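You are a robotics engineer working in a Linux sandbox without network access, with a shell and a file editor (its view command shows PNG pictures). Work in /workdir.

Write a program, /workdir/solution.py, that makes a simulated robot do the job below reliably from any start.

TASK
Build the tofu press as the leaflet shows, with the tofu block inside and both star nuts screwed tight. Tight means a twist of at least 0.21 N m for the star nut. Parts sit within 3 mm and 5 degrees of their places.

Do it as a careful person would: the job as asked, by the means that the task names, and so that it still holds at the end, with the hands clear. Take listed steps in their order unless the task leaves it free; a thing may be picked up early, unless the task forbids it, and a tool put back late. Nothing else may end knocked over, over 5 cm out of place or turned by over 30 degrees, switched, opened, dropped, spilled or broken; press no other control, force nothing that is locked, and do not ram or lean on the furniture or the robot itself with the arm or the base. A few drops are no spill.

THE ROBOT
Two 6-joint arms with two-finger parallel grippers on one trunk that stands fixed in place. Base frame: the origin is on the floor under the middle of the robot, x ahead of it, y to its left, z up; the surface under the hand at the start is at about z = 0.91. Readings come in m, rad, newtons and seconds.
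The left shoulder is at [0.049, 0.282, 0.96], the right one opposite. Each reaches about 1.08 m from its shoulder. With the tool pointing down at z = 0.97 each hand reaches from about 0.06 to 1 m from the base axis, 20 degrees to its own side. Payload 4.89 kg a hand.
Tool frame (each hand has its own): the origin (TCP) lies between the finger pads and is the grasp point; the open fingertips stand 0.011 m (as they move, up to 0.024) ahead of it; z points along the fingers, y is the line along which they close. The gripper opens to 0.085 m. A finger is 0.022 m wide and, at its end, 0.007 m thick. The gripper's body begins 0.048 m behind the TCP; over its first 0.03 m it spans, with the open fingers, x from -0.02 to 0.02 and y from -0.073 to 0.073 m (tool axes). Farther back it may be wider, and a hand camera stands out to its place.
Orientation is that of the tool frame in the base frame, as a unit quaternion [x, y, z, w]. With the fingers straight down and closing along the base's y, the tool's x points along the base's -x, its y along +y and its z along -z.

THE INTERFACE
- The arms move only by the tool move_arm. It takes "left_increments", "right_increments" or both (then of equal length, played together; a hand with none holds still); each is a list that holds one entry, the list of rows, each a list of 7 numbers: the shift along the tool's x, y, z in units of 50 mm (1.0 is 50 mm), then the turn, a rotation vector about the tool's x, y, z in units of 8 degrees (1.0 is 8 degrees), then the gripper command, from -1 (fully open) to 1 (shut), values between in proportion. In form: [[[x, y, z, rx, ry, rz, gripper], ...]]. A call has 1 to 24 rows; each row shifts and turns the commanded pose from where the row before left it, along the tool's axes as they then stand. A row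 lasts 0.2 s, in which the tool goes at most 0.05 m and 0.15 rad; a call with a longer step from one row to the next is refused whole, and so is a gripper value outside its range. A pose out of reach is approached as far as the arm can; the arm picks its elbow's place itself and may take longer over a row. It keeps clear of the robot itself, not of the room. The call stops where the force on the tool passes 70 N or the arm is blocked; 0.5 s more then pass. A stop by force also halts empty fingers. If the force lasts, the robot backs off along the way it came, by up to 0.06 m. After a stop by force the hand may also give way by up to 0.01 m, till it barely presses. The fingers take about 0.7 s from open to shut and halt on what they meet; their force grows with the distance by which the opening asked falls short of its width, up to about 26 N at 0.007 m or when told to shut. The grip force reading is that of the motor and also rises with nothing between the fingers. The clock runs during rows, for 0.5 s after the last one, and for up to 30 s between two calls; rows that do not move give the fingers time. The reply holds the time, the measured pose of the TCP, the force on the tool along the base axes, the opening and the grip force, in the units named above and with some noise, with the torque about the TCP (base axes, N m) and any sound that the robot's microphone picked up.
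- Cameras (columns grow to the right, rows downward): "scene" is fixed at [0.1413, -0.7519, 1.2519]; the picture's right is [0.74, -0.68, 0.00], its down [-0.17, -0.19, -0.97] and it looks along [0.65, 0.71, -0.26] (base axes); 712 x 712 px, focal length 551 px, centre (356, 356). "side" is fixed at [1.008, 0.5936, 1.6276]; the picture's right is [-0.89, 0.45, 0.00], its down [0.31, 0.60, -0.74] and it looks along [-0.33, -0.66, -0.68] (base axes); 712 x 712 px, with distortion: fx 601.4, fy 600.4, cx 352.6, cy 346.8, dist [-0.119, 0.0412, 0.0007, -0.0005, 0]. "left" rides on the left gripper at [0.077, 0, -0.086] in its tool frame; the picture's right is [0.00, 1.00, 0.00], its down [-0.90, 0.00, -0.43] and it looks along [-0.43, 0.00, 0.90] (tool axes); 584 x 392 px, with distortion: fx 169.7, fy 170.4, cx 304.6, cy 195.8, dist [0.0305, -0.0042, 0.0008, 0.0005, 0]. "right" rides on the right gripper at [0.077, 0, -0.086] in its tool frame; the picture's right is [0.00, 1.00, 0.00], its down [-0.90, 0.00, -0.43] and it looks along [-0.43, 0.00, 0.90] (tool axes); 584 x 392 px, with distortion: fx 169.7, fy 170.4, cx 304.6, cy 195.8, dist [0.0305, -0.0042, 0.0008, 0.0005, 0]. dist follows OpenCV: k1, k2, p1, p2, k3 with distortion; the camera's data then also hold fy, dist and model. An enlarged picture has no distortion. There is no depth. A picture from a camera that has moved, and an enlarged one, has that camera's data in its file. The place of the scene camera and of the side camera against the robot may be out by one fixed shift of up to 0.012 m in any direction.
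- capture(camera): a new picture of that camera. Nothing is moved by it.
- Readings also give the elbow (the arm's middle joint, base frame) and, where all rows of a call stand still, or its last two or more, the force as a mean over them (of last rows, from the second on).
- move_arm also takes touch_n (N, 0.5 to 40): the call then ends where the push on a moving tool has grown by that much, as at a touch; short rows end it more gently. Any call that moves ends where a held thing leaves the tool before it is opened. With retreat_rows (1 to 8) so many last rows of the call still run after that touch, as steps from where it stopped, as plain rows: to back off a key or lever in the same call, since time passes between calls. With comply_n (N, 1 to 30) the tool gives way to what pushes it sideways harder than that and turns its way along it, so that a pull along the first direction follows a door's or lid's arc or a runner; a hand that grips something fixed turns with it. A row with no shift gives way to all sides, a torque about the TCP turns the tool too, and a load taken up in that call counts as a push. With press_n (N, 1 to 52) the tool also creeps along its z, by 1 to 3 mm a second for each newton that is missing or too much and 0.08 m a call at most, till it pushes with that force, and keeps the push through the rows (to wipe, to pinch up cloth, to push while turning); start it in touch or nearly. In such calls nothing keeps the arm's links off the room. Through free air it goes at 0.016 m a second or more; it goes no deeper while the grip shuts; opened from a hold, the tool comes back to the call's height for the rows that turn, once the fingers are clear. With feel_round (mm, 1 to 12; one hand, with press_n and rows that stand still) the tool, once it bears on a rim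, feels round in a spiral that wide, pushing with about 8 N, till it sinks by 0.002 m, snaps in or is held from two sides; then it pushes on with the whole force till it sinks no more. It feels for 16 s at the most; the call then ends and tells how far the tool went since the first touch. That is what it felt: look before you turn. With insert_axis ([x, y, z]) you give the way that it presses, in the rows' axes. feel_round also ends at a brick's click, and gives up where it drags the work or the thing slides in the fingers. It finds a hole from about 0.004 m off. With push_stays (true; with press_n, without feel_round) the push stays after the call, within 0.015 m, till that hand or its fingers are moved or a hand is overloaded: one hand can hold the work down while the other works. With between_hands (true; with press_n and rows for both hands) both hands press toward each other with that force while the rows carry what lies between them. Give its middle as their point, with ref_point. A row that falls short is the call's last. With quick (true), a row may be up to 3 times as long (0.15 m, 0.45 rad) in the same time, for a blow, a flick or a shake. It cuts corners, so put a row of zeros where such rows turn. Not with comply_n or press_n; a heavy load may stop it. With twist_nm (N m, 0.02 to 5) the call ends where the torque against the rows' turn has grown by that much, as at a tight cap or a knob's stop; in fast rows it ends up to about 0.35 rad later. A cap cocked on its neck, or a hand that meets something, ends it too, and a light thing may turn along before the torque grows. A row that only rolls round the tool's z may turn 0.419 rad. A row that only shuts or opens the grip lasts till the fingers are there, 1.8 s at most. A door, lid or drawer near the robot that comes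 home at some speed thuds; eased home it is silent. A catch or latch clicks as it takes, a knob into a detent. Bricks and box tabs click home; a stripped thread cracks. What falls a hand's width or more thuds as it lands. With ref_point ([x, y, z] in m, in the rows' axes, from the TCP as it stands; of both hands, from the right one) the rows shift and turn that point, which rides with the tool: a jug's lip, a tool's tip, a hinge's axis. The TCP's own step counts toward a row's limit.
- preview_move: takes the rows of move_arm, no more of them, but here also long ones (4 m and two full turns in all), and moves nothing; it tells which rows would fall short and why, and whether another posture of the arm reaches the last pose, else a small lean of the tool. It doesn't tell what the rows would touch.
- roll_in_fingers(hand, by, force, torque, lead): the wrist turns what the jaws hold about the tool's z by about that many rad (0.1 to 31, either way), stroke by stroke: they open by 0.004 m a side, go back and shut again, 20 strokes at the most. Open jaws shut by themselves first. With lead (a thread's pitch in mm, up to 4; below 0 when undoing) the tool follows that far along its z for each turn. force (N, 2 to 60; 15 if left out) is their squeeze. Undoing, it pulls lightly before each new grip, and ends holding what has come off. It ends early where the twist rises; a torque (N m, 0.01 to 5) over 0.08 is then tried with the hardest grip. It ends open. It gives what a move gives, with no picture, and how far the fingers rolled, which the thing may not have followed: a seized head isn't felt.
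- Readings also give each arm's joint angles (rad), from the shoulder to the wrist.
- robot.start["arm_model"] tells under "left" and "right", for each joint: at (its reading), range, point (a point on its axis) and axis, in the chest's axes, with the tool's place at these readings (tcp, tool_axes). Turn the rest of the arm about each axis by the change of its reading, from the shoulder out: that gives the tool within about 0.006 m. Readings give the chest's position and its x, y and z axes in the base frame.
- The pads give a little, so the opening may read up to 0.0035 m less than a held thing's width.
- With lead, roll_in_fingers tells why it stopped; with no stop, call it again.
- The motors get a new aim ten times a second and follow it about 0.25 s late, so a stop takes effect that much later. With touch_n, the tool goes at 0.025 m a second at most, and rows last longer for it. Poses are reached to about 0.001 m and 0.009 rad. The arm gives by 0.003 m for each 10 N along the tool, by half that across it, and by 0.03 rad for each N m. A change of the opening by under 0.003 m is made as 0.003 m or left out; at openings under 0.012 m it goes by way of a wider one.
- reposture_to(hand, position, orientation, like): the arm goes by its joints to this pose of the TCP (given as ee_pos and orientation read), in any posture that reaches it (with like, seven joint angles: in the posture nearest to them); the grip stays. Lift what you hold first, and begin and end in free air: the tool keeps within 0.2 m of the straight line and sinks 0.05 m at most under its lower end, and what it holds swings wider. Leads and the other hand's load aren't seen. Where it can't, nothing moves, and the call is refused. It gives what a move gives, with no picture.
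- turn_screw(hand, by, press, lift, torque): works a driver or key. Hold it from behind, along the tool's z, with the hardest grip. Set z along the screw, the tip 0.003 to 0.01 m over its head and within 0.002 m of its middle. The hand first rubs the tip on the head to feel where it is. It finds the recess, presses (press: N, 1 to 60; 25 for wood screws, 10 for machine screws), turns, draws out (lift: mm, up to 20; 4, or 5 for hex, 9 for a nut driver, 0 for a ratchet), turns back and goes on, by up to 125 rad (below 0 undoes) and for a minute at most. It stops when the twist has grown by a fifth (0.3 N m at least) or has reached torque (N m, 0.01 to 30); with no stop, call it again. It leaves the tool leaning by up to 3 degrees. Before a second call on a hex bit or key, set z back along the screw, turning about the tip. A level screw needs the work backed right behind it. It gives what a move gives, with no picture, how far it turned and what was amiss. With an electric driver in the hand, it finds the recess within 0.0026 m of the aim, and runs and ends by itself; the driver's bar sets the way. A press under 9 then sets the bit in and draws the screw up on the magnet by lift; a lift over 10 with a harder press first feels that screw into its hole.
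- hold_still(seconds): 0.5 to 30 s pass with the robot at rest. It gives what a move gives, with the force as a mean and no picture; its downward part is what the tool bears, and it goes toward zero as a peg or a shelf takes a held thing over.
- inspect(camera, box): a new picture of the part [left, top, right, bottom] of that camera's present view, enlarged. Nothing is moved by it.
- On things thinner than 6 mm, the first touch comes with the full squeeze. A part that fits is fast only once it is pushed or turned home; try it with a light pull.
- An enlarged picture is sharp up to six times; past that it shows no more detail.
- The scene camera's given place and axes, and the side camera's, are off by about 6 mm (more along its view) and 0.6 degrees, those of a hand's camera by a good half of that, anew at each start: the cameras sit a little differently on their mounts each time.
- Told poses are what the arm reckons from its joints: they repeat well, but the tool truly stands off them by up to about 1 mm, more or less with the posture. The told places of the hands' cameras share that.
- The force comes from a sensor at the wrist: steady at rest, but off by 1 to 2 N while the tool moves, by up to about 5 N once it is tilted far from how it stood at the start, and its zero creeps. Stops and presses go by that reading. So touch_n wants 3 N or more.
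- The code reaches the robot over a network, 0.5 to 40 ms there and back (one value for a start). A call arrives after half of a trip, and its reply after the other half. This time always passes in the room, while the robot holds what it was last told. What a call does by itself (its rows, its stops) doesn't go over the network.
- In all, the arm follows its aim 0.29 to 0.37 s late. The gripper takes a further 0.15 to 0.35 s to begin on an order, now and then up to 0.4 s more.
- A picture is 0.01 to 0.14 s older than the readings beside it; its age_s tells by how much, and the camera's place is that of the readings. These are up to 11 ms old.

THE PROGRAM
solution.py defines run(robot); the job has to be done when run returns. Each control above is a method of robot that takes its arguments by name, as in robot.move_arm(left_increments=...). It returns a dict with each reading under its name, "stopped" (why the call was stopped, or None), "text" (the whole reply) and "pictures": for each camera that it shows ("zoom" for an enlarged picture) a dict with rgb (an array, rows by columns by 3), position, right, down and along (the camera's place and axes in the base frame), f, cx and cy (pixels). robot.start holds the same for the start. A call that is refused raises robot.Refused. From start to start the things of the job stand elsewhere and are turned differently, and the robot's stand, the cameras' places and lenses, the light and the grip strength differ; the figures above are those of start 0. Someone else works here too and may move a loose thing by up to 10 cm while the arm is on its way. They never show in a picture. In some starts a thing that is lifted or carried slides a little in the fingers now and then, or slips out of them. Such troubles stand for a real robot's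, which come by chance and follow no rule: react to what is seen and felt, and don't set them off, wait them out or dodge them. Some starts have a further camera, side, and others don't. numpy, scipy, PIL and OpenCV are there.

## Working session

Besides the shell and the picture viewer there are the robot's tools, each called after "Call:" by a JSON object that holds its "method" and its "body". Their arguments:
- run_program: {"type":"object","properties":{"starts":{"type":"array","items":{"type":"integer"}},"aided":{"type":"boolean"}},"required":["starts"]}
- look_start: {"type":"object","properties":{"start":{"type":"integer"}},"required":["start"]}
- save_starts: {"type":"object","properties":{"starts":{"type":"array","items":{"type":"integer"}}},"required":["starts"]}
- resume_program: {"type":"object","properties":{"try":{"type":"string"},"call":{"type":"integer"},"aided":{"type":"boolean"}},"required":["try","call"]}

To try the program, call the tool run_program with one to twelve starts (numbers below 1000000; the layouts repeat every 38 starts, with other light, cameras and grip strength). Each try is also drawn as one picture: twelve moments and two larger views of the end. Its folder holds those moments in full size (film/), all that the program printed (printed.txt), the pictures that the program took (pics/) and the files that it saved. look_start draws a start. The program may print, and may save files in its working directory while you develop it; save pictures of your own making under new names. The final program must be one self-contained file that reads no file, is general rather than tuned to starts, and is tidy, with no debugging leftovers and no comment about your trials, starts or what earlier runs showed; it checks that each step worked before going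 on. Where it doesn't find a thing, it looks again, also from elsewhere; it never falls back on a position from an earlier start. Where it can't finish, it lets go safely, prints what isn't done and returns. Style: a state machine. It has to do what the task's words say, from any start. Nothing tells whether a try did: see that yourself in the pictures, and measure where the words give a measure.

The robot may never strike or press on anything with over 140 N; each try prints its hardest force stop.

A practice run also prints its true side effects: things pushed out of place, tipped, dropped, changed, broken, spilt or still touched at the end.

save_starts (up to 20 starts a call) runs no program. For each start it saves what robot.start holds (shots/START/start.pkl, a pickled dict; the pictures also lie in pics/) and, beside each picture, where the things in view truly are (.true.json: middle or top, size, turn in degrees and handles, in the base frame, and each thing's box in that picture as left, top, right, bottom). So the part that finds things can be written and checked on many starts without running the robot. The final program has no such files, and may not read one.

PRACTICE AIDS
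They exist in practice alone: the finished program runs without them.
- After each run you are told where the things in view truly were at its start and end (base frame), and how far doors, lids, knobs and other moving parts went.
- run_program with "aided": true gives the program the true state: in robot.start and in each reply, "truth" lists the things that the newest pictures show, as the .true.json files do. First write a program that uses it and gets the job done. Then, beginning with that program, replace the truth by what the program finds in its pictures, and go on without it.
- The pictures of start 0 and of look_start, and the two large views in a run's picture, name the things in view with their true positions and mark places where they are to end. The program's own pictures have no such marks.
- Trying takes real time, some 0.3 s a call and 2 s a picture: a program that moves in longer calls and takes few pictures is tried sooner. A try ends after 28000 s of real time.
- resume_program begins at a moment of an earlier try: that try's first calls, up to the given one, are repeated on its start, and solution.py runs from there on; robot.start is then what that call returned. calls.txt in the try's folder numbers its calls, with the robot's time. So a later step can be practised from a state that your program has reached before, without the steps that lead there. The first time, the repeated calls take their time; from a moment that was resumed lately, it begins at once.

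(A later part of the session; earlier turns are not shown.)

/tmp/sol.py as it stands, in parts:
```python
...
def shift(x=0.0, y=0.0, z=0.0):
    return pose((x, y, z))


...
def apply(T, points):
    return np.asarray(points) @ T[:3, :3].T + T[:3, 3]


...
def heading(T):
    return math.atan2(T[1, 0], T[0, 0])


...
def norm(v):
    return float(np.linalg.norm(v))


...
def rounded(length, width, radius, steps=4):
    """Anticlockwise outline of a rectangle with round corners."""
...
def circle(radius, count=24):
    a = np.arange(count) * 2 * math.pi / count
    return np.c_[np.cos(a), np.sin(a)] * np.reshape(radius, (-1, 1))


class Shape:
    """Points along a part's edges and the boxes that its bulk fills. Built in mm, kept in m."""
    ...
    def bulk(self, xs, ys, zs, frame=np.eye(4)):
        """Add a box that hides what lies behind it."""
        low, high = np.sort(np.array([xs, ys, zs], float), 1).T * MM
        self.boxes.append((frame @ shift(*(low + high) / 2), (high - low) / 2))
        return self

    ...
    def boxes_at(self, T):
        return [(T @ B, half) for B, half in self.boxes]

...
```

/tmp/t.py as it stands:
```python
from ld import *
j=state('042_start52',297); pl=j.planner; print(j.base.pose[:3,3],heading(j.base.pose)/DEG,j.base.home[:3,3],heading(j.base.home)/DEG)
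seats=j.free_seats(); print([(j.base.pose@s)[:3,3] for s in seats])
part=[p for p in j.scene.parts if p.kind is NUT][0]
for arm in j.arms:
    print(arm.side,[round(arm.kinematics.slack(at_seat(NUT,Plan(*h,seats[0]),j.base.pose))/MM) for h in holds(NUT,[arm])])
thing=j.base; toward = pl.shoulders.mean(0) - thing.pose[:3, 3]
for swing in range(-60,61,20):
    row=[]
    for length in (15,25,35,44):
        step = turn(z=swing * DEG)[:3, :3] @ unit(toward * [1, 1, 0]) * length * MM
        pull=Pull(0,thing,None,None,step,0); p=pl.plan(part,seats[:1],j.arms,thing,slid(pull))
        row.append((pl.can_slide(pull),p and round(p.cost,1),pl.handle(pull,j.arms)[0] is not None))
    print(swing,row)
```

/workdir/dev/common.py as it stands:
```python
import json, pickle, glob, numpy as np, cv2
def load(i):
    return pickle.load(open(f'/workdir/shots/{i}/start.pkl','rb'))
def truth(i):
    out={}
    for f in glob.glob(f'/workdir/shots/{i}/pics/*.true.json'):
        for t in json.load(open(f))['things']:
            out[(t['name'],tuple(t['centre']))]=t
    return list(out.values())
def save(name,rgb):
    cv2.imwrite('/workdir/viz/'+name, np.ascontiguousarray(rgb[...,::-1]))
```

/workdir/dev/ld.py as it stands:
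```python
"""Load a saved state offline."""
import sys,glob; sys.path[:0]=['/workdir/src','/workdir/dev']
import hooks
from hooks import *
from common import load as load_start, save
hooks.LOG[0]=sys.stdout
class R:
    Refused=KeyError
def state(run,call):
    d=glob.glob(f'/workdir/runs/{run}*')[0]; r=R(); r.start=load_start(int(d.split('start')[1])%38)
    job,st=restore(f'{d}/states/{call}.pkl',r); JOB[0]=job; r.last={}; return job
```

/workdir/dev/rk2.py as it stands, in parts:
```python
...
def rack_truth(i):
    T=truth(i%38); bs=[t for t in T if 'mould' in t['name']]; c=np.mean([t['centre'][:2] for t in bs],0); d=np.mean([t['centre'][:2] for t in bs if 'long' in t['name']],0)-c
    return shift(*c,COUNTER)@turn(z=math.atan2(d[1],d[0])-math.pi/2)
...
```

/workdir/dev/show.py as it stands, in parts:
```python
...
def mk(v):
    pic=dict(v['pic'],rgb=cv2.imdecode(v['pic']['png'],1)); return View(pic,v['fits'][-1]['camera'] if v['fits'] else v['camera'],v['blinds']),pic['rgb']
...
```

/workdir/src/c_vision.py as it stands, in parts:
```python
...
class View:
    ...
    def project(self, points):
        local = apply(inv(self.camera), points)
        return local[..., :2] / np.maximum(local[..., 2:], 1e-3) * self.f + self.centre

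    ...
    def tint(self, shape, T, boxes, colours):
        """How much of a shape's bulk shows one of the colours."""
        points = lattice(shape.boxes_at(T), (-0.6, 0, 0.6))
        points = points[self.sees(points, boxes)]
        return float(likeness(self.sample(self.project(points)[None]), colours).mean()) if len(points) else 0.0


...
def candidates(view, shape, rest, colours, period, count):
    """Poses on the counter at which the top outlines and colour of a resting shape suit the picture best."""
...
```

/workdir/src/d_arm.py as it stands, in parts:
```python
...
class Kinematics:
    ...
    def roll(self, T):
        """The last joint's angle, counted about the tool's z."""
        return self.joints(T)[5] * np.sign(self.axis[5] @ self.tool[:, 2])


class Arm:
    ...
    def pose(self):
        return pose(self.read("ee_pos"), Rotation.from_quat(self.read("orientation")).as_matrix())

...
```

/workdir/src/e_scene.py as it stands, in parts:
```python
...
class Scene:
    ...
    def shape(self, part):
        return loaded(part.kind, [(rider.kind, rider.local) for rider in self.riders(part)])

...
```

```bash
cd /workdir; sed -n 301,530p src/g_job.py; cat dev/t.py; cat dev/hooks.py; cat dev/x6.py
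```

```text
            options = [(self.plan, State.FETCH)]
            if not self.plan or self.plan.cost > 12:
                self.pull = self.planner.pull(self.part, seats, self.arms)
                self.rescue = self.planner.rescue(self.part, seats, self.arms) if self.part.views else None
                options += [(self.pull, State.PULL), (self.rescue, State.RESCUE)]
            options = sorted((option.cost, state.value) for option, state in options if option)
            if self.part.views and (not options or self.balks > 1) and (len(parts) == 1 or self.tries < 5):
                self.drag = self.planner.drag(self.part, self.arms)
                if self.drag:
                    return State.DRAG
            if options:
                return State(options[0][1])
        raise Trouble(f"no way to take the {self.kind.name}")

    def on_pull(self):
        pull, hold = self.pull, self.pull.hold
        self.use(hold.arm)
        self.approach(pull.handle, hold)
        self.seize(pull.handle, hold)
        start = self.arm.aim
        self.arm.play([slid(pull, share) @ start for share in np.linspace(0, 1, 17)[1:]], touch_n=14)
        pull.thing.put(on_counter(self.arm.pose @ inv(start) @ pull.thing.pose), None)
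        self.let_go(hold.width + RELEASE_BY, 50 * MM)
        self.locate(self.camera.look(pull.thing.points, 15), pull.thing, 8 * MM)
        return State.PLAN

    def on_fetch(self):
        self.take(self.plan)
        if self.on_stud():
            return State.SCREW
        self.lift_off()
        return State.CARRY

    def on_carry(self):
        self.use(self.plan.arm)
        goal = self.arm.within_reach(self.tool_for(HEADROOM - COUNTER))
        self.arm.travel(goal, goal[2, 3], CARRY)
        self.observe(10 * MM)
        return State.ENGAGE if self.kind is NUT else State.INSERT

    def on_insert(self):
        arm, kind, part = self.arm, self.kind, self.part
        lowest = lowest_carry(kind)
        for offset in PROBES:
            self.line_up(np.multiply(offset, 0.9 * MM))
            arm.feel(shift(z=lowest - self.heights().mean()) @ arm.aim, CREEP, kind.push)
            self.observe(2 * MM)
            if self.heights().max() < lowest + 2.5 * MM:
                part.put(self.base.pose @ self.plan.seat, self.base)
                self.let_go(self.plan.width + RELEASE_BY, 30 * MM)
                return State.CHECK
            arm.lift(kind.entry + 2 * HOVER - self.heights().min(), SLOW)
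        raise Trouble(f"the {kind.name} does not go in")

    def on_engage(self):
        self.line_up()
        self.arm.play([self.arm.aim] * 8, press_n=6)
        if abs(self.heights().mean() - STUD_TOP * MM) > 2.5 * MM:
            raise Trouble("the nut does not sit on its stud")
        return State.SCREW

    def on_screw(self):
        self.part.put(self.base.pose @ self.plan.seat, self.base)
        for _ in range(3):
            if self.arm.call("roll_in_fingers", by=31, lead=1.25, torque=0.22):
                return State.TIGHTEN
        raise Trouble("the nut turns without coming down")

    def on_tighten(self):
        """Bear down on the nut, so that the press can't turn on the counter, and twist."""
        arm = self.arm
        arm.grip(0)
        rest = arm.read("wrist_torque")[2]
        arm.move(shift(z=-6 * MM) @ arm.aim, speed=CREEP)
        for _ in range(30):
            arm.play([arm.aim @ turn(z=3 * DEG)])
            if arm.read("wrist_torque")[2] - rest > TIGHT:
                self.let_go(arm.gap + 14 * MM, 40 * MM)
                return State.CHECK
        raise Trouble("the nut does not get tight")

    def on_check(self):
        part, base = self.part, self.base
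        views = self.watch(5 * MM)
        boxes = self.scene.boxes(part)
        if part.kind is NUT:
            part.put(max((fit(views, NUT.shape, part.pose @ turn(z=a * DEG), boxes, 3 * MM) for a in (-20, 0, 20)),
                         key=lambda result: result.support).pose, base)
        result = refit(views, part.kind.shape, part.pose, boxes, SEATED, LOOSE, 0.07)
        if result.support < 0.47 or not part.kind.sits(result.pose, part.pose):
            raise Trouble(f"the {part.kind.name} does not sit in its place")
        return self.tick_off()

    def on_finish(self):
        self.park(self.arm)
        print("The press is built.")
        return State.DONE

    # -- States that mend a trouble -----------------------------------------

    def on_recover(self):
        """Get the hands clear. A part that is still held is tried again or put back; anything else is sought."""
        if self.part is None:
            return State.SURVEY
        part, self.planner.whim = self.part, self.tries - 1
        self.arms.sort(key=lambda arm: (arm is not part.carrier, arm in self.parked))
        if part.carrier is self.base or part.carrier is self.arm and not self.still_held():
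            part.put(part.pose, None)
        for arm in reversed(self.arms):
            if arm is not part.carrier and arm not in self.parked:
                arm.release(RELEASE_BY)
                arm.back(45 * MM)
        self.use(self.arm)
        if part.carrier is not self.arm:
            return State.FIND
        self.arm.lift(HEADROOM - part.points[:, 2].min(), 2 * SLOW)
        if self.sought is not part:
            return State.FIND
        return State.CARRY if self.hold is self.plan and self.tries % 3 else State.SET_DOWN

    def on_find(self):
        """Look for the sought thing round its last place, then at its home, then all over the counter."""
        thing, sightings = self.sought, []
        kinds = [kind for kind in ON_COUNTER if kind is not thing.kind or not kind.seats]
        last = thing.pose[:2, 3]
        for spot in [last, thing.home[:2, 3]] + sorted(LOOKOUTS, key=lambda spot: norm(spot - last)):
            views = []
            for view in filter(None, (self.overlook(spot, aside, 0.36) for aside in ASIDES)):
                views.append(view)
                if thing in self.scene.scan(view, kinds + self.scene.missing([SCALE])):
                    return State.CARRY if self.part.carrier in self.arms else State.PLAN
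            if thing.kind.seats and len(views) > 1:
                known = [(other.kind.shape, other.pose) for other in self.scene.others(thing)]
                hints = [thing.home] + [self.base.pose @ seat for seat in self.free_seats() if thing is self.part]
                T, worth = Search(views, thing.kind, known).best(spot, hints)
                if worth > LIKELY and outside(self.planner.kit, [T[:3, 3]]) < STRAY:
                    sightings.append((worth, T, views))
                    if worth > SURE:
                        return self.found(thing, *sightings[-1])
        self.tries += 3
        if not sightings:
            raise Trouble(f"the {thing.kind.name} was not found", thing)
        return self.found(thing, *max(sightings, key=lambda sighting: sighting[0]))

    def found(self, part, worth, T, views):
        """Note how a part was found: in a seat, at its home, upright on the counter or anyhow."""
        for seat in self.free_seats() if part is self.part and part.kind is not NUT and worth > SURE else []:
            if part.kind.sits(T, self.base.pose @ seat):
                part.put(self.base.pose @ seat, self.base)
                return self.tick_off()
        if part.kind.sits(T, part.home):
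            part.put(part.home, part.origin[0])
        elif part.kind.sits(T, on_counter(T)):
            part.put(on_counter(T), None)
        else:
            part.put(T, None, views)
        return State.PLAN

    def on_drag(self):
        """Press on the part with the shut fingers and slide it to where they can get round it."""
        drag = self.drag
        self.use(drag.arm)
        arm = self.arm
        arm.opening = 0.0
        arm.travel(arm.within_reach(drag.tool @ shift(z=-STAND_OFF), 3 * MM), TRANSIT)
        arm.feel(drag.tool @ shift(z=5 * MM), SLOW, min(self.kind.push, TOUCH))
        arm.play([arm.aim] * 4 + arm.path(arm.aim, shift(*drag.step) @ arm.aim, SLOW), press_n=min(self.kind.push, 6))
        arm.back(STAND_OFF)
        self.part.put(shift(*drag.step) @ self.part.pose, None)
        self.sought, self.balks, self.planner.whim = self.part, 0, self.tries
        self.tries += 1
        return State.FIND

    def on_rescue(self):
        if self.rescue.second and not self.cameras[self.rescue.second.arm].calibrated:
            self.use(self.rescue.second.arm)
        self.take(self.rescue.first)
        self.lift_off()
        return State.HAND_OVER if self.rescue.second else State.SET_DOWN

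    def on_hand_over(self):
        part, (giver, taker), hold = self.part, self.arms, self.rescue.second
        giver.travel(self.rescue.meeting @ self.hold.tool, TRANSIT + 20 * MM, CARRY)
        self.parked.discard(taker)
        taker.opening = taker.widest = hold.opening
        ready = part.pose @ backed(part.kind, hold, STAND_OFF)
        apart = unit((giver.pose - ready)[:3, 2] * [1, 1, 0]) * 0.1
        taker.move(shift(*apart) @ ready, ready)
        views = [self.cameras[arm].look(part.points, 15) for arm in self.arms]
        seen = refine(views, part.kind, part.pose, giver.boxes + taker.boxes, TUMBLED / 2)
        if seen.support < 0.45:
            raise Trouble(f"the {part.kind.name} is not seen in the fingers")
        part.put(seen.pose, giver)
        self.arms.reverse()
        self.seize(part, hold)
        part.put(taker.pose @ inv(hold.tool), taker)
        self.hold = self.plan = hold
        giver.release(OPEN_BY)
        giver.back(45 * MM)
        giver.move(shift(*-apart) @ giver.aim)
        self.park(giver)
        return State.CARRY if isinstance(hold, Plan) else State.SET_DOWN

    def on_set_down(self):
        self.use(self.part.carrier)
        self.put_down()
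        self.sought = self.part
        return State.FIND

    def on_give_up(self):
        print("Not done: " + ", ".join(kind.name for kind in LEAFLET[self.step:]))
        for arm in self.arms[:]:
            if self.scene.riders(arm):
                self.arms.sort(key=lambda other: other is not arm)
                self.put_down()
            elif arm not in self.parked:
                arm.release(RELEASE_BY)
                arm.back(45 * MM)
            self.park(arm)
        return State.DONE


def run(robot):
    Job(robot).run(State.SURVEY)
from rk2 import *
t0=time.time(); out=collections.defaultdict(list)
for i,run,v in S:
    if len(out[i])>2: continue
    view,rgb=mk(v); R=[(fit([view],SCALE.shape,g,reach=12*MM)) for g in candidates(view,SCALE.shape,shift(z=COUNTER),['dark'],math.pi,4)]
    R.sort(key=lambda r:-r.support); rk=rack_truth(i)[:2,3]
    out[i].append(' '.join(f"{'*' if norm(r.pose[:2,3]-rk-[.15,-.16])<.07 else ''}{r.support:.2f}/{r.firm:.2f}/{r.seen:.1f}/{view.tint(SCALE.shape,r.pose,[],['dark']):.1f}"+(str((r.pose[:2,3]*1000).round())+'%.0f'%(heading(r.pose)/DEG) if r.support>.45 else '') for r in R[:2] if r.support>.3))
for i in out: print(i,' | '.join(out[i]))
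print(time.time()-t0)
"""Development harness: logs states, moves and fits, and keeps every view with its fits."""
import sys,os,time,pickle,traceback; sys.path[:0]=['/workdir/src','/workdir/dev']
import g_job, e_scene, c_vision, d_arm, f_plan
from g_job import *
np.set_printoptions(suppress=True,linewidth=220,precision=2)
U=np.r_[[MM]*3,[DEG]*3]
VIEWS=[]; T0=time.time(); JOB=[None]; CALLS=[0]
LOG=[None]; SIM=[0]
def P(*a):
    if LOG[0] is None: LOG[0]=open('log.txt','w')
    print(f'[{CALLS[0]}]',*a,file=LOG[0],flush=True)
def print_(*a): P('PRINT',*a); print(*a)
g_job.print=print_
class Proxy:
    def __init__(s,robot): s._r=robot; s.start=robot.start; s.Refused=robot.Refused; s.last=robot.start
    def __getattr__(s,name):
        f=getattr(s._r,name)
        def call(**k):
            CALLS[0]+=1; r=f(**k); s.last=r; SIM[0]=r.get('time_s',SIM[0])
            extra={a:b for a,b in r.items() if not a.startswith(('left_','right_','chest','text','pictures','truth','stopped','time_s')) and 'joints allow' not in a and 'times;' not in a}
            if r.get('stopped') or extra: P('   !',name,r.get('stopped'),extra,*[f"{h[0]}F {r[h+'_contact_force']} gap {r[h+'_finger_gap']}" for h in('left','right') if h+'_increments' in k or k.get('hand')==h])
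            return r
        return call
def name_of(shape):
    for k in(BASE,RACK,SCALE,LONG,SHORT,GRID,TOFU,LID,BAR,NUT):
        n=len(k.shape.samples)
        if shape is k.shape or len(shape.samples)>=n and np.allclose(shape.samples[:n],k.shape.samples): return k.name
    return 'tofu'
_fit=c_vision.fit
def fit_(views,shape,T,boxes=(),reach=6*MM,sigma=FLAT,pivot=np.eye(4),axes=IN_PLANE):
    r=_fit(views,shape,T,boxes,reach,sigma,pivot,axes)
    f=sys._getframe(1)
    while f.f_code.co_name in('measure','<genexpr>','refit'): f=f.f_back
    caller=f.f_code.co_name
    if caller!='<lambda>': note(views,shape,T,boxes,r,caller,reach,sigma,pivot,axes)
    return r
def note(views,shape,T,boxes,r,caller,reach=0,sigma=None,pivot=None,axes=None):
    for view in views:
        if hasattr(view,'log'): view.log['fits'].append(dict(name=name_of(shape),caller=caller,samples=shape.samples.astype(np.float32),own=shape.boxes,T=T,boxes=list(boxes),reach=reach,sigma=sigma,pivot=pivot,axes=axes,result=r,camera=view.camera))
    if caller!='scan' or r.support>.45:
        P(f"     v{'+'.join(str(v.log['n']) for v in views)} {caller} {name_of(shape)} r{reach/MM:.0f} sup {r.support:.2f} firm {r.firm:.2f} seen {r.seen:.2f} d",untwist(inv(T)@r.pose)/U, np.round(r.pose[:3,3],3).tolist() if caller=='scan' else '')
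for m in(g_job,e_scene): m.fit=fit_
_refine=g_job.refine
def refine_(views,kind,T,boxes,*a):
    r=_refine(views,kind,T,boxes,*a); note(views,kind.shape,T,boxes,r,'refine'); return r
g_job.refine=refine_
_View=c_vision.View
class View_(_View):
    def __init__(s,picture,camera,blinds=()):
        super().__init__(picture,camera,blinds)
        pic={k:v for k,v in picture.items() if k!='rgb'}; pic['png']=cv2.imencode('.png',np.asarray(picture['rgb']))[1]
        s.log=dict(n=len(VIEWS),call=CALLS[0],pic=pic,camera=camera,blinds=list(blinds),fits=[]); VIEWS.append(s.log)
e_scene.View=View_
def wrap_(cls,name,before=None,after=None):
    f=getattr(cls,name)
    def g(s,*a,**k):
        n=CALLS[0]
        if before: before(s,*a,**k)
        r=f(s,*a,**k)
        if after: after(s,r,CALLS[0]-n,*a,**k)
        return r
    setattr(cls,name,g)
def truth_rel(job):
    tr=job.arm.robot.last.get('truth') or []
    return '; '.join(f"{t['name'][:9]} {t['centre']} {t['yaw']:.0f} t{t['tilt']}" for t in tr if job.part and t['name'][:4] in(job.part.kind.name[:4],'pres'))
KINDS={k.name:k for k in vars(g_job).values() if isinstance(k,Kind)}
class Saver(pickle.Pickler):
    def persistent_id(s,o):
        if isinstance(o,Kind): return o.name
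        if isinstance(o,Proxy): return 'robot'
        if isinstance(o,dict) and 'left_ee_pos' in o: return 'reading'
def entering(s,st):
    P(f'== {st.name} step {s.step} {s.arm.side} sim {SIM[0]} real {time.time()-T0:.0f} cpu {time.process_time():.0f}')
    os.makedirs('states',exist_ok=True); Saver(open(f'states/{CALLS[0]}.pkl','wb')).dump((s.__dict__,st.name,CALLS[0]))
for st in State:
    if st is not State.DONE: wrap_(Job,'on_'+st.name.lower(),lambda s,st=st:entering(s,st))
def restore(path,robot):
    class Loader(pickle.Unpickler):
        def persistent_load(s,k): return robot if k=='robot' else robot.start if k=='reading' else KINDS[k]
    d,name,CALLS[0]=Loader(open(path,'rb')).load(); job=Job.__new__(Job); job.__dict__.update(d if isinstance(d,dict) else d.__dict__); return job,State[name]
def desc(h): return f"{h.arm.side} w{h.width/MM:.0f} tip{(apply(h.tool,[0,0,fingertip(h.width)])/MM).round().astype(int).tolist()} z{h.tool[:3,2].round(2).tolist()} c{h.cost:.1f}"
def searched(s,r,n,*a):
    T,w=r; c=apply(T,s.kind.middle); tr=JOB[0].arm.robot.last.get('truth') or [dict(centre=c*0,name='?',tilt=0)]; t=min(tr,key=lambda t:norm(np.array(t['centre'])-c))
    P(f'   search {s.kind.name} worth {w:.2f} at',c.round(3).tolist(),'tilt %.0f'%(180-lean(T)/DEG),'truth',t['name'],(np.array(t['centre'])-c)/MM,t['tilt'])
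    note(s.views,s.kind.shape,T,s.boxes,Fit(T,w,0,0,None),'search')
wrap_(Search,'best',None,searched)
def planned(s,r,n):
    if r is State.RESCUE: P('   rescue %.1f'%s.rescue.cost,*[desc(h) for h in s.rescue[1:3] if h])
    if r is State.DRAG: P('   drag',s.drag.arm.side,s.drag.step/MM,'lean %.0f'%(lean(s.drag.tool)/DEG))
    if s.plan and s.step<10: P('   plan',s.kind.name,s.plan.arm.side,'cost %.1f'%s.plan.cost,'tool',untwist(s.plan.tool)[:3]/MM,'tilt %.0f'%math.degrees(math.acos(-s.plan.tool[2,2].clip(-1,1))),'seat',s.plan.seat[:3,3]/MM)
    if r is State.PULL: P('   pull',s.pull.thing.kind.name,s.pull.step/MM,s.pull.angle/DEG)
wrap_(Job,'on_plan',None,planned)
wrap_(Arm,'settle',None,lambda s,r,n,goal,points,tol:P('     settle',n,'calls, miss',((apply(goal,points)-apply(s.pose,points))/MM).round(2).tolist()))
wrap_(Arm,'feel',None,lambda s,r,n,goal,*a,**k:P('     feel',r,'short',(s.pose-goal)[:3,3]/MM,'F',s.read('contact_force'),'M',s.read('wrist_torque')))
wrap_(Arm,'grip',None,lambda s,r,n,o:P('     grip',round(o/MM,1),'gap',s.gap,s.read('gripper_force')))
wrap_(HandCamera,'calibrate',None,lambda s,r,n,*a:P('   mount',s.arm.side,untwist(inv(s.nominal)@s.mount)/U,'base',r[:2,3].round(4).tolist(),heading(r)/DEG))
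wrap_(Job,'reckon',None,lambda s,r,n,*a:P('     part in seat',untwist(inv(s.base.pose@s.plan.seat)@s.part.pose)/U if isinstance(s.plan,Plan) else '','in hand',untwist(s.part.local@s.hold.tool)/U))
def truth_line(s,*a):
    tr=s.arm.robot.last.get('truth') or []
    if s.part is None or not tr: return
    c=apply(s.part.pose,[0,0,s.part.kind.size[2]/2])
    t=min(tr,key=lambda t:norm(np.array(t['centre'])-c))
    P('     truth',t['name'],'off',(np.array(t['centre'])-c)/MM,{k:v for k,v in t.items() if k in('yaw','tilt')},'yaw believed %.1f'%(heading(s.part.pose)/DEG))
wrap_(Job,'on_insert',truth_line,truth_line); wrap_(Job,'on_check',None,truth_line)
def run(robot,job=Job,resume=None):
    try:
        if resume: JOB[0],state=restore(resume,Proxy(robot)); JOB[0].__class__=job
        else: JOB[0],state=job(Proxy(robot)),State.SURVEY
        JOB[0].run(state)
    except Exception: traceback.print_exc(file=sys.stdout)
    finally:
        P('end real %.0f cpu %.0f'%(time.time()-T0,time.process_time()))
        for v in VIEWS:
            for f in v['fits']: f['result']=tuple(f['result'])
        pickle.dump(VIEWS,open('views.pkl','wb'))
"""Recovery experiment: open the fingers for a moment on the way, then let the program cope."""
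import sys,os; sys.path[:0]=['/workdir/src','/workdir/dev']
import hooks
from hooks import *
K=int(os.getcwd().split('start')[-1]); rng=np.random.default_rng(K)
def drop(job,share):
    arm=job.arm; goal=arm.within_reach(job.tool_for(HEADROOM-COUNTER)); was=arm.opening
    way=[arm.aim,arm.within_reach(shift(z=max(0,goal[2,3]-arm.aim[2,3]))@arm.aim),goal]
    poses=[T for a,b in zip(way,way[1:]) for T in arm.path(a,b,CARRY)]
    k=int(share*(len(poses)-1))
    if k>18: arm.play(poses[:k-18]); poses=poses[k-18:]; k=18
    poses=(poses+[poses[-1]]*4)[:k+4]; rows=[]; aim=arm.aim; wide=job.plan.width+4*MM
    for i,T in enumerate(poses):
        st,aim=untwist(inv(aim)@T),T
        rows.append([*(st[:3]/ROW_SHIFT).tolist(),*(st[3:]/ROW_TURN).tolist(),1-2*(wide if i>=k else arm.opening)/OPENING])
    arm.reading=arm.robot.move_arm(**{arm.side+'_increments':[rows]}); arm.aim=arm.pose; arm.opening=wide
    arm.play([arm.aim]*3); arm.grip(was)
def make(drops,last=9,shares=(.1,.55)):
    done=set()
    class X(Job):
        def on_carry(s):
            if s.step in drops and s.step not in done:
                done.add(s.step); share=rng.uniform(*shares); P('INJECT %.2f'%share); s.use(s.plan.arm); drop(s,share)
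            return Job.on_carry(s)
        def on_plan(s):
            return State.FINISH if s.step>last else Job.on_plan(s)
    return X
```

```bash
cd /workdir; cat dev/rk2.py; ls viz | head -50; timeout 300 python dev/t.py 2>&1 | cut -c1-220 | head -60
```

```text
import sys,glob,time,re,os; sys.path[:0]=['/workdir/src','/workdir/dev']
from show import *
import e_scene
from e_scene import *
from common import truth
def rack_truth(i):
    T=truth(i%38); bs=[t for t in T if 'mould' in t['name']]; c=np.mean([t['centre'][:2] for t in bs],0); d=np.mean([t['centre'][:2] for t in bs if 'long' in t['name']],0)-c
    return shift(*c,COUNTER)@turn(z=math.atan2(d[1],d[0])-math.pi/2)
if not os.path.exists('/workdir/viz/survey.pkl'):
    out=[]
    for d in sorted(glob.glob('/workdir/runs/0[34]*/views.pkl')):
        run=d.split('/')[-2]; i=int(run.split('start')[1]); L=open(d.replace('views.pkl','log.txt')).read()
        m=re.search(r'\[(\d+)\] == PLAN',L)
        if not m or any(o[0]==i for o in out): continue
        V=pickle.load(open(d,'rb'))
        for v in V:
            if v['call']<=min(int(m[1]),40) and not any(f['caller']=='calibrate' for f in v['fits']): out.append((i,run,dict(v,fits=[])))
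    pickle.dump(out,open('/workdir/viz/survey.pkl','wb'))
S=pickle.load(open('/workdir/viz/survey.pkl','rb'))
if __name__=='__main__':
    print(len(S),sorted({s[0] for s in S}))
    shape=loaded(RACK,racked_boards()); 
    for i in (56,18): print(i,untwist(rack_truth(i)))
a.png
b.png
ba0.png
ba1.png
ba10.png
ba11.png
ba12.png
ba13.png
ba14.png
ba15.png
ba16.png
ba17.png
ba18.png
ba19.png
ba2.png
ba20.png
ba21.png
ba22.png
ba23.png
ba24.png
ba25.png
ba26.png
ba27.png
ba28.png
ba29.png
ba3.png
ba30.png
ba31.png
ba32.png
ba33.png
ba34.png
ba35.png
ba36.png
ba37.png
ba38.png
ba39.png
ba4.png
ba40.png
ba41.png
ba42.png
ba5.png
ba6.png
ba7.png
ba8.png
ba9.png
f.png
m.png
m1.png
m2.png
pose0.pkl
1 *0.63/0.56/0.9/1.0[986.  24.]135 0.44/0.29/0.8/1.0 | *0.62/0.55/0.9/1.0[981.  20.]135 0.45/0.30/0.8/1.0 | 0.45/0.39/0.8/0.8 0.39/0.16/0.7/1.0
19 *0.56/0.49/0.9/0.9[1020.  132.]135 0.47/0.25/0.8/0.6[729. 171.]35 | 0.39/0.38/1.0/0.9 0.35/0.20/1.0/0.9 | 0.51/0.50/1.0/0.6[ 724. -228.]45 0.46/0.32/1.0/0.4[730. 172.]35
23 *0.56/0.46/1.0/1.0[939.  57.]135 0.39/0.29/1.0/1.0 | *0.65/0.57/1.0/1.0[944.  57.]135 0.40/0.29/1.0/1.0 | 0.46/0.35/0.8/0.5[652. 111.]40 0.43/0.26/0.8/0.9
24 *0.61/0.54/0.8/1.0[1022.  -15.]135 0.60/0.39/0.6/1.0[716. 338.]45 | *0.69/0.60/0.8/1.0[1017.  -16.]135 0.59/0.38/0.6/1.0[710. 340.]45 | 0.61/0.51/0.7/1.0[590. 222.]45 0.44/0.25/0.7/1.0
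27 0.80/0.75/1.0/1.0[949. -20.]135 0.52/0.28/0.9/0.9[973. -44.]135 | 0.46/0.33/0.9/0.7[ 619. -352.]45 0.35/0.31/0.8/1.0 | 0.73/0.70/1.0/1.0[948. -12.]135 0.49/0.40/0.9/0.9[979. -43.]135
29 0.61/0.53/0.8/1.0[1020.   51.]134 0.59/0.46/0.7/1.0[697. 103.]46 | 0.64/0.53/0.9/1.0[1016.   56.]135 0.60/0.41/0.7/0.9[701. 106.]47 | 0.50/0.39/0.9/0.9[ 374. -239.]135 0.42/0.33/1.0/0.9
32 *0.55/0.46/1.0/1.0[972.  24.]135 0.40/0.36/1.0/0.5 | *0.53/0.42/1.0/1.0[977.  25.]135 0.43/0.34/0.8/1.0 | 0.42/0.18/0.7/1.0 0.41/0.25/0.7/1.0
34 0.51/0.40/0.7/1.0[917. 481.]45 0.50/0.39/0.7/0.9[701. 266.]45 | *0.56/0.57/0.9/0.7[ 980. -120.]135 0.51/0.43/0.7/0.9[707. 270.]45 | 0.56/0.41/0.8/1.0[603. 167.]45 0.43/0.22/0.9/1.0
35 0.46/0.46/0.8/0.8[730. 107.]50 0.44/0.29/0.9/0.9 | *0.56/0.45/0.9/0.9[1016.   55.]135 0.48/0.26/0.8/0.8[723. 102.]50 | 0.44/0.32/0.9/0.9 0.37/0.28/1.0/0.7
5 *0.64/0.47/0.9/1.0[1021.   61.]135 0.49/0.31/0.8/0.9[731. 120.]33 | 0.43/0.40/1.0/1.0 0.40/0.26/1.0/1.0 | 0.58/0.51/0.8/0.9[ 714. -291.]44 0.49/0.43/1.0/0.5[734. 120.]33
6 0.64/0.59/0.9/1.0[986.  21.]135 0.51/0.47/0.7/0.7[710.  64.]46 | 0.63/0.54/1.0/1.0[981.  21.]135 0.43/0.35/0.8/1.0 | 0.43/0.27/0.7/1.0 0.41/0.19/0.7/1.0
7 0.64/0.57/0.9/1.0[983.  23.]135 0.55/0.39/0.7/1.0[688.  77.]44 | 0.65/0.59/1.0/1.0[979.  24.]135 0.56/0.39/0.7/0.9[686.  77.]45 | 0.39/0.24/0.7/1.0 0.38/0.17/0.7/1.0
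13 0.60/0.53/0.9/1.0[1015.   61.]135 0.40/0.38/0.7/0.9 | 0.63/0.54/0.9/1.0[1016.   57.]135 0.40/0.38/0.7/0.9 | 0.45/0.32/0.9/1.0[ 376. -239.]135 0.40/0.28/1.0/1.0
0 *0.69/0.68/0.7/0.8[1020.  -81.]135 0.58/0.51/0.7/1.0[937. 500.]45 | *0.64/0.65/0.7/0.8[1019.  -81.]135 0.58/0.51/0.7/1.0[932. 497.]45 | 0.46/0.27/0.9/1.0[571. 136.]45 0.45/0.22/0.9/1.0[593. 159.]45
3 *0.63/0.52/0.7/0.9[1018.  -83.]135 0.58/0.50/0.7/1.0[936. 494.]45 | *0.67/0.61/0.7/1.0[1018.  -83.]136 0.58/0.49/0.7/1.0[931. 496.]45 | 0.44/0.26/0.9/1.0 0.43/0.17/0.9/1.0
4 0.65/0.56/0.7/1.0[1053.   17.]135 0.63/0.45/0.6/1.0[710. 336.]45 | 0.65/0.48/0.6/1.0[704. 338.]45 0.65/0.54/0.7/1.0[1052.   22.]135 | 0.51/0.41/1.0/0.9[ 384. -249.]135 0.43/0.34/1.0/0.8
8 0.68/0.62/0.7/1.0[1047.   19.]134 0.56/0.60/1.0/0.6[966. 285.]50 | 0.68/0.60/0.7/1.0[1048.   22.]135 *0.49/0.48/0.7/0.8[1052.   63.]45 | 0.50/0.44/1.0/0.6[ 441. -308.]135 0.50/0.35/0.9/0.8[ 381. -248.]135
9 *0.64/0.61/1.0/0.9[910.  23.]135 0.38/0.28/1.0/0.9 | 0.46/0.40/0.8/0.7[ 447. -454.]135 0.38/0.25/1.0/0.6 | *0.62/0.54/1.0/1.0[909.  21.]135 0.36/0.27/1.0/0.9
48 0.64/0.43/0.6/1.0[714. 341.]45 0.59/0.49/0.8/1.0[1014.  -18.]135 | 0.63/0.56/0.8/1.0[1015.  -15.]134 0.53/0.31/0.8/0.7[715.  25.]47 | 0.50/0.30/0.7/1.0[572. 205.]45 0.47/0.27/0.7/1.0[537. 170.]45
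49 *0.61/0.48/1.0/1.0[938.  55.]135 0.47/0.38/0.9/0.2[769. 295.]156 | 0.46/0.29/0.8/1.0[ 578. -521.]135 0.46/0.39/0.7/1.0[ 322. -262.]135 | *0.65/0.56/1.0/1.0[941.  58.]135 0.42/0.28/1.0/1.0
50 0.55/0.38/0.7/0.9[701. 101.]44 *0.54/0.51/0.9/1.0[989.  86.]135 | 0.54/0.35/0.7/0.8[695. 103.]44 *0.54/0.46/1.0/1.0[978.  91.]135 | 0.37/0.27/1.0/1.0 0.34/0.16/1.0/1.0
51 0.56/0.50/0.8/1.0[1011.   59.]135 0.38/0.34/1.0/0.7 | 0.59/0.53/0.8/1.0[1015.   58.]135 0.38/0.24/1.0/0.6 | 0.51/0.43/0.9/1.0[ 374. -237.]135 0.41/0.26/0.7/0.9
52 0.74/0.67/0.7/1.0[1045.  -48.]135 0.55/0.45/0.7/1.0[941. 512.]45 | 0.74/0.68/0.7/1.0[1049.  -51.]135 0.57/0.47/0.7/1.0[945. 510.]45 | 0.44/0.17/0.8/1.0 0.42/0.17/0.9/1.0
53 *0.77/0.71/0.6/1.0[1055. -119.]134 0.54/0.31/0.9/1.0[773. 305.]135 | *0.70/0.66/0.6/0.9[1054. -118.]135 0.52/0.30/0.9/1.0[772. 301.]135 | 0.51/0.38/0.7/1.0[ 496. -498.]135 0.41/0.28/0.9/1.0
54 0.66/0.54/1.0/0.8[945. -16.]135 0.44/0.40/0.9/0.7 | *0.69/0.54/1.0/0.8[946. -14.]135 0.43/0.38/0.9/0.8 | 0.47/0.38/0.8/1.0[ 461. -464.]135 0.42/0.30/0.9/0.7
55 *0.66/0.67/0.8/0.9[ 982. -119.]135 0.55/0.47/0.7/1.0[915. 479.]45 | *0.70/0.70/0.8/0.9[ 982. -117.]135 0.56/0.48/0.7/1.0[916. 483.]45 | 0.57/0.45/0.8/1.0[603. 171.]45 0.40/0.15/0.9/1.0
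56 0.61/0.42/0.6/1.0[703. 343.]46 *0.60/0.56/0.7/1.0[1054.   26.]136 | 0.62/0.53/0.7/1.0[1050.   21.]135 0.61/0.42/0.5/1.0[704. 339.]45 | 0.44/0.33/0.8/0.9 0.42/0.20/0.7/1.0
57 *0.60/0.47/0.9/0.9[1017.  127.]135 0.48/0.27/0.8/0.3[725. 168.]34 | *0.55/0.47/0.9/0.9[1019.  125.]135 *0.42/0.37/1.0/0.6 | 0.43/0.38/1.0/0.7 0.43/0.33/1.0/0.8
58 0.67/0.68/0.7/0.6[1016.  -85.]135 0.58/0.47/0.7/1.0[935. 497.]45 | 0.69/0.69/0.7/0.6[1017.  -84.]135 0.60/0.51/0.7/1.0[932. 496.]45 | 0.65/0.57/0.8/1.0[612. 178.]45 0.51/0.30/0.9/1.0[592. 158.]45
59 *0.58/0.48/0.7/0.9[1057.   94.]135 0.45/0.42/1.0/0.6 | *0.56/0.43/0.7/0.9[1053.   90.]135 0.46/0.43/1.0/0.5[793. 133.]47 | 0.41/0.30/1.0/0.8 0.39/0.36/1.0/0.5
70.60340785980225
```

```bash
cd /workdir; cat > dev/t.py <<'EOF'
from rk2 import *
t0=time.time(); out=collections.defaultdict(list); seen=collections.Counter()
ring=np.c_[rounded(250,198,30,6)*MM,np.zeros(28)]
ring=np.vstack([ring+(np.roll(ring,-1,0)-ring)*s for s in(0,.25,.5,.75)])
rim=Shape(); 
for x in(-1,1): rim.bulk((x*120,x*130),(-80,80),(0,1)).bulk((-105,105),(x*94,x*104),(0,1))
for i,run,v in S:
    if seen[i]>3: continue
    seen[i]+=1
    view,rgb=mk(v); R=[(fit([view],SCALE.shape,g,reach=12*MM)) for g in candidates(view,SCALE.shape,shift(z=COUNTER),['dark'],math.pi,4)]
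    rk=rack_truth(i)[:2,3]
    for r in R:
        if r.support>.47 and r.seen>.55 and r.firm>.33:
            true=norm(r.pose[:2,3]-rk-[.15,-.19])<.1 and abs(heading(r.pose)/DEG-135)<3
            out[true].append((view.tint(rim,r.pose,SCALE.shape.boxes_at(r.pose),['dark']),view.tint(SCALE.shape,r.pose,[],['dark']),r.support,r.firm,i,*(r.pose[:2,3]-rk)))
for k in out:
    print(k); print(np.array(sorted(out[k])).round(2)[::-1 if k else 1][:25])
print(time.time()-t0)
EOF
timeout 400 python dev/t.py
```

```text
True
[[ 0.62  1.    0.64  0.57  7.    0.11 -0.24]
 [ 0.59  0.97  0.49  0.36  6.    0.16 -0.28]
 [ 0.52  1.    0.65  0.57 23.    0.16 -0.21]
 [ 0.47  1.    0.65  0.59  7.    0.1  -0.24]
 [ 0.46  1.    0.56  0.46 23.    0.15 -0.21]
 [ 0.41  1.    0.63  0.54  6.    0.13 -0.25]
 [ 0.41  1.    0.64  0.59  6.    0.13 -0.25]
 [ 0.41  0.99  0.8   0.75 27.    0.13 -0.24]
 [ 0.36  0.96  0.54  0.46 50.    0.13 -0.21]
 [ 0.35  1.    0.61  0.53 29.    0.1  -0.22]
 [ 0.34  0.97  0.63  0.54 13.    0.11 -0.23]
 [ 0.31  0.98  0.54  0.51 50.    0.14 -0.22]
 [ 0.28  0.99  0.56  0.5  51.    0.11 -0.22]
 [ 0.28  0.91  0.49  0.4  27.    0.16 -0.26]
 [ 0.28  1.    0.64  0.53 29.    0.09 -0.21]
 [ 0.25  0.98  0.53  0.42 32.    0.13 -0.21]
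 [ 0.24  0.99  0.63  0.56 48.    0.11 -0.22]
 [ 0.24  0.96  0.6   0.53 13.    0.11 -0.22]
 [ 0.23  0.96  0.55  0.46 32.    0.13 -0.21]
 [ 0.22  1.    0.63  0.56  1.    0.15 -0.21]
 [ 0.21  1.    0.65  0.56 49.    0.14 -0.22]
 [ 0.21  0.96  0.62  0.54  9.    0.17 -0.22]
 [ 0.2   0.97  0.6   0.56 56.    0.14 -0.22]
 [ 0.2   0.96  0.73  0.7  27.    0.13 -0.23]
 [ 0.2   0.98  0.64  0.47  5.    0.11 -0.21]]
False
[[ 0.    0.61  0.56  0.6   8.    0.02  0.02]
 [ 0.06  0.61  0.53  0.5  56.   -0.17 -0.17]
 [ 0.06  0.43  0.52  0.52 27.   -0.16 -0.18]
 [ 0.08  0.49  0.49  0.43  5.   -0.18 -0.16]
 [ 0.09  0.64  0.52  0.5  56.   -0.17 -0.17]
 [ 0.12  0.69  0.52  0.55 29.    0.02  0.02]
 [ 0.14  0.8   0.47  0.46 56.    0.14 -0.19]
 [ 0.14  1.    0.59  0.38 24.   -0.19  0.17]
 [ 0.14  1.    0.6   0.39 24.   -0.18  0.17]
 [ 0.14  1.    0.61  0.42 56.   -0.21  0.09]
 [ 0.14  1.    0.64  0.43 48.   -0.19  0.13]
 [ 0.14  1.    0.65  0.48  4.   -0.21  0.08]
 [ 0.14  1.    0.63  0.45  4.   -0.21  0.08]
 [ 0.15  0.77  0.49  0.48  8.    0.1  -0.2 ]
 [ 0.15  0.8   0.52  0.5   8.    0.1  -0.2 ]
 [ 0.2   0.82  0.53  0.58  7.    0.02  0.03]
 [ 0.22  0.72  0.51  0.47  6.   -0.14 -0.2 ]
 [ 0.29  1.    0.54  0.41  0.   -0.17  0.16]
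 [ 0.29  0.73  0.55  0.5  23.    0.02  0.02]
 [ 0.3   0.91  0.6   0.41 29.   -0.22 -0.16]
 [ 0.35  0.83  0.54  0.35 50.   -0.16 -0.2 ]
 [ 0.36  1.    0.53  0.41  0.   -0.17  0.17]
 [ 0.37  0.85  0.58  0.51  5.   -0.2  -0.57]
 [ 0.37  0.88  0.49  0.54  7.    0.02  0.03]
 [ 0.4   1.    0.58  0.46 58.   -0.19  0.15]]
77.39397525787354
```

```bash
cd /workdir; cat > dev/t2.py <<'EOF'
from rk2 import *
ims=[]
for want in (7,24,48,23):
    i,run,v=[s for s in S if s[0]==want][0]
    view,rgb=mk(v); im=np.ascontiguousarray(rgb[...,::-1]).copy()
    for g in candidates(view,SCALE.shape,shift(z=COUNTER),['dark'],math.pi,4):
        r=fit([view],SCALE.shape,g,reach=12*MM)
        if r.support>.5:
            for p in view.project(apply(r.pose,SCALE.shape.point[::3])): cv2.circle(im,tuple(int(x) for x in p),1,(0,255,0),-1)
    print(im.shape); ims.append(cv2.resize(im,(800,600)))
cv2.imwrite('/workdir/viz/m.png',np.vstack([np.hstack(ims[:2]),np.hstack(ims[2:])]))
EOF
python dev/t2.py
```

```text
(391, 584, 3)
(391, 584, 3)
(391, 584, 3)
(391, 584, 3)
```

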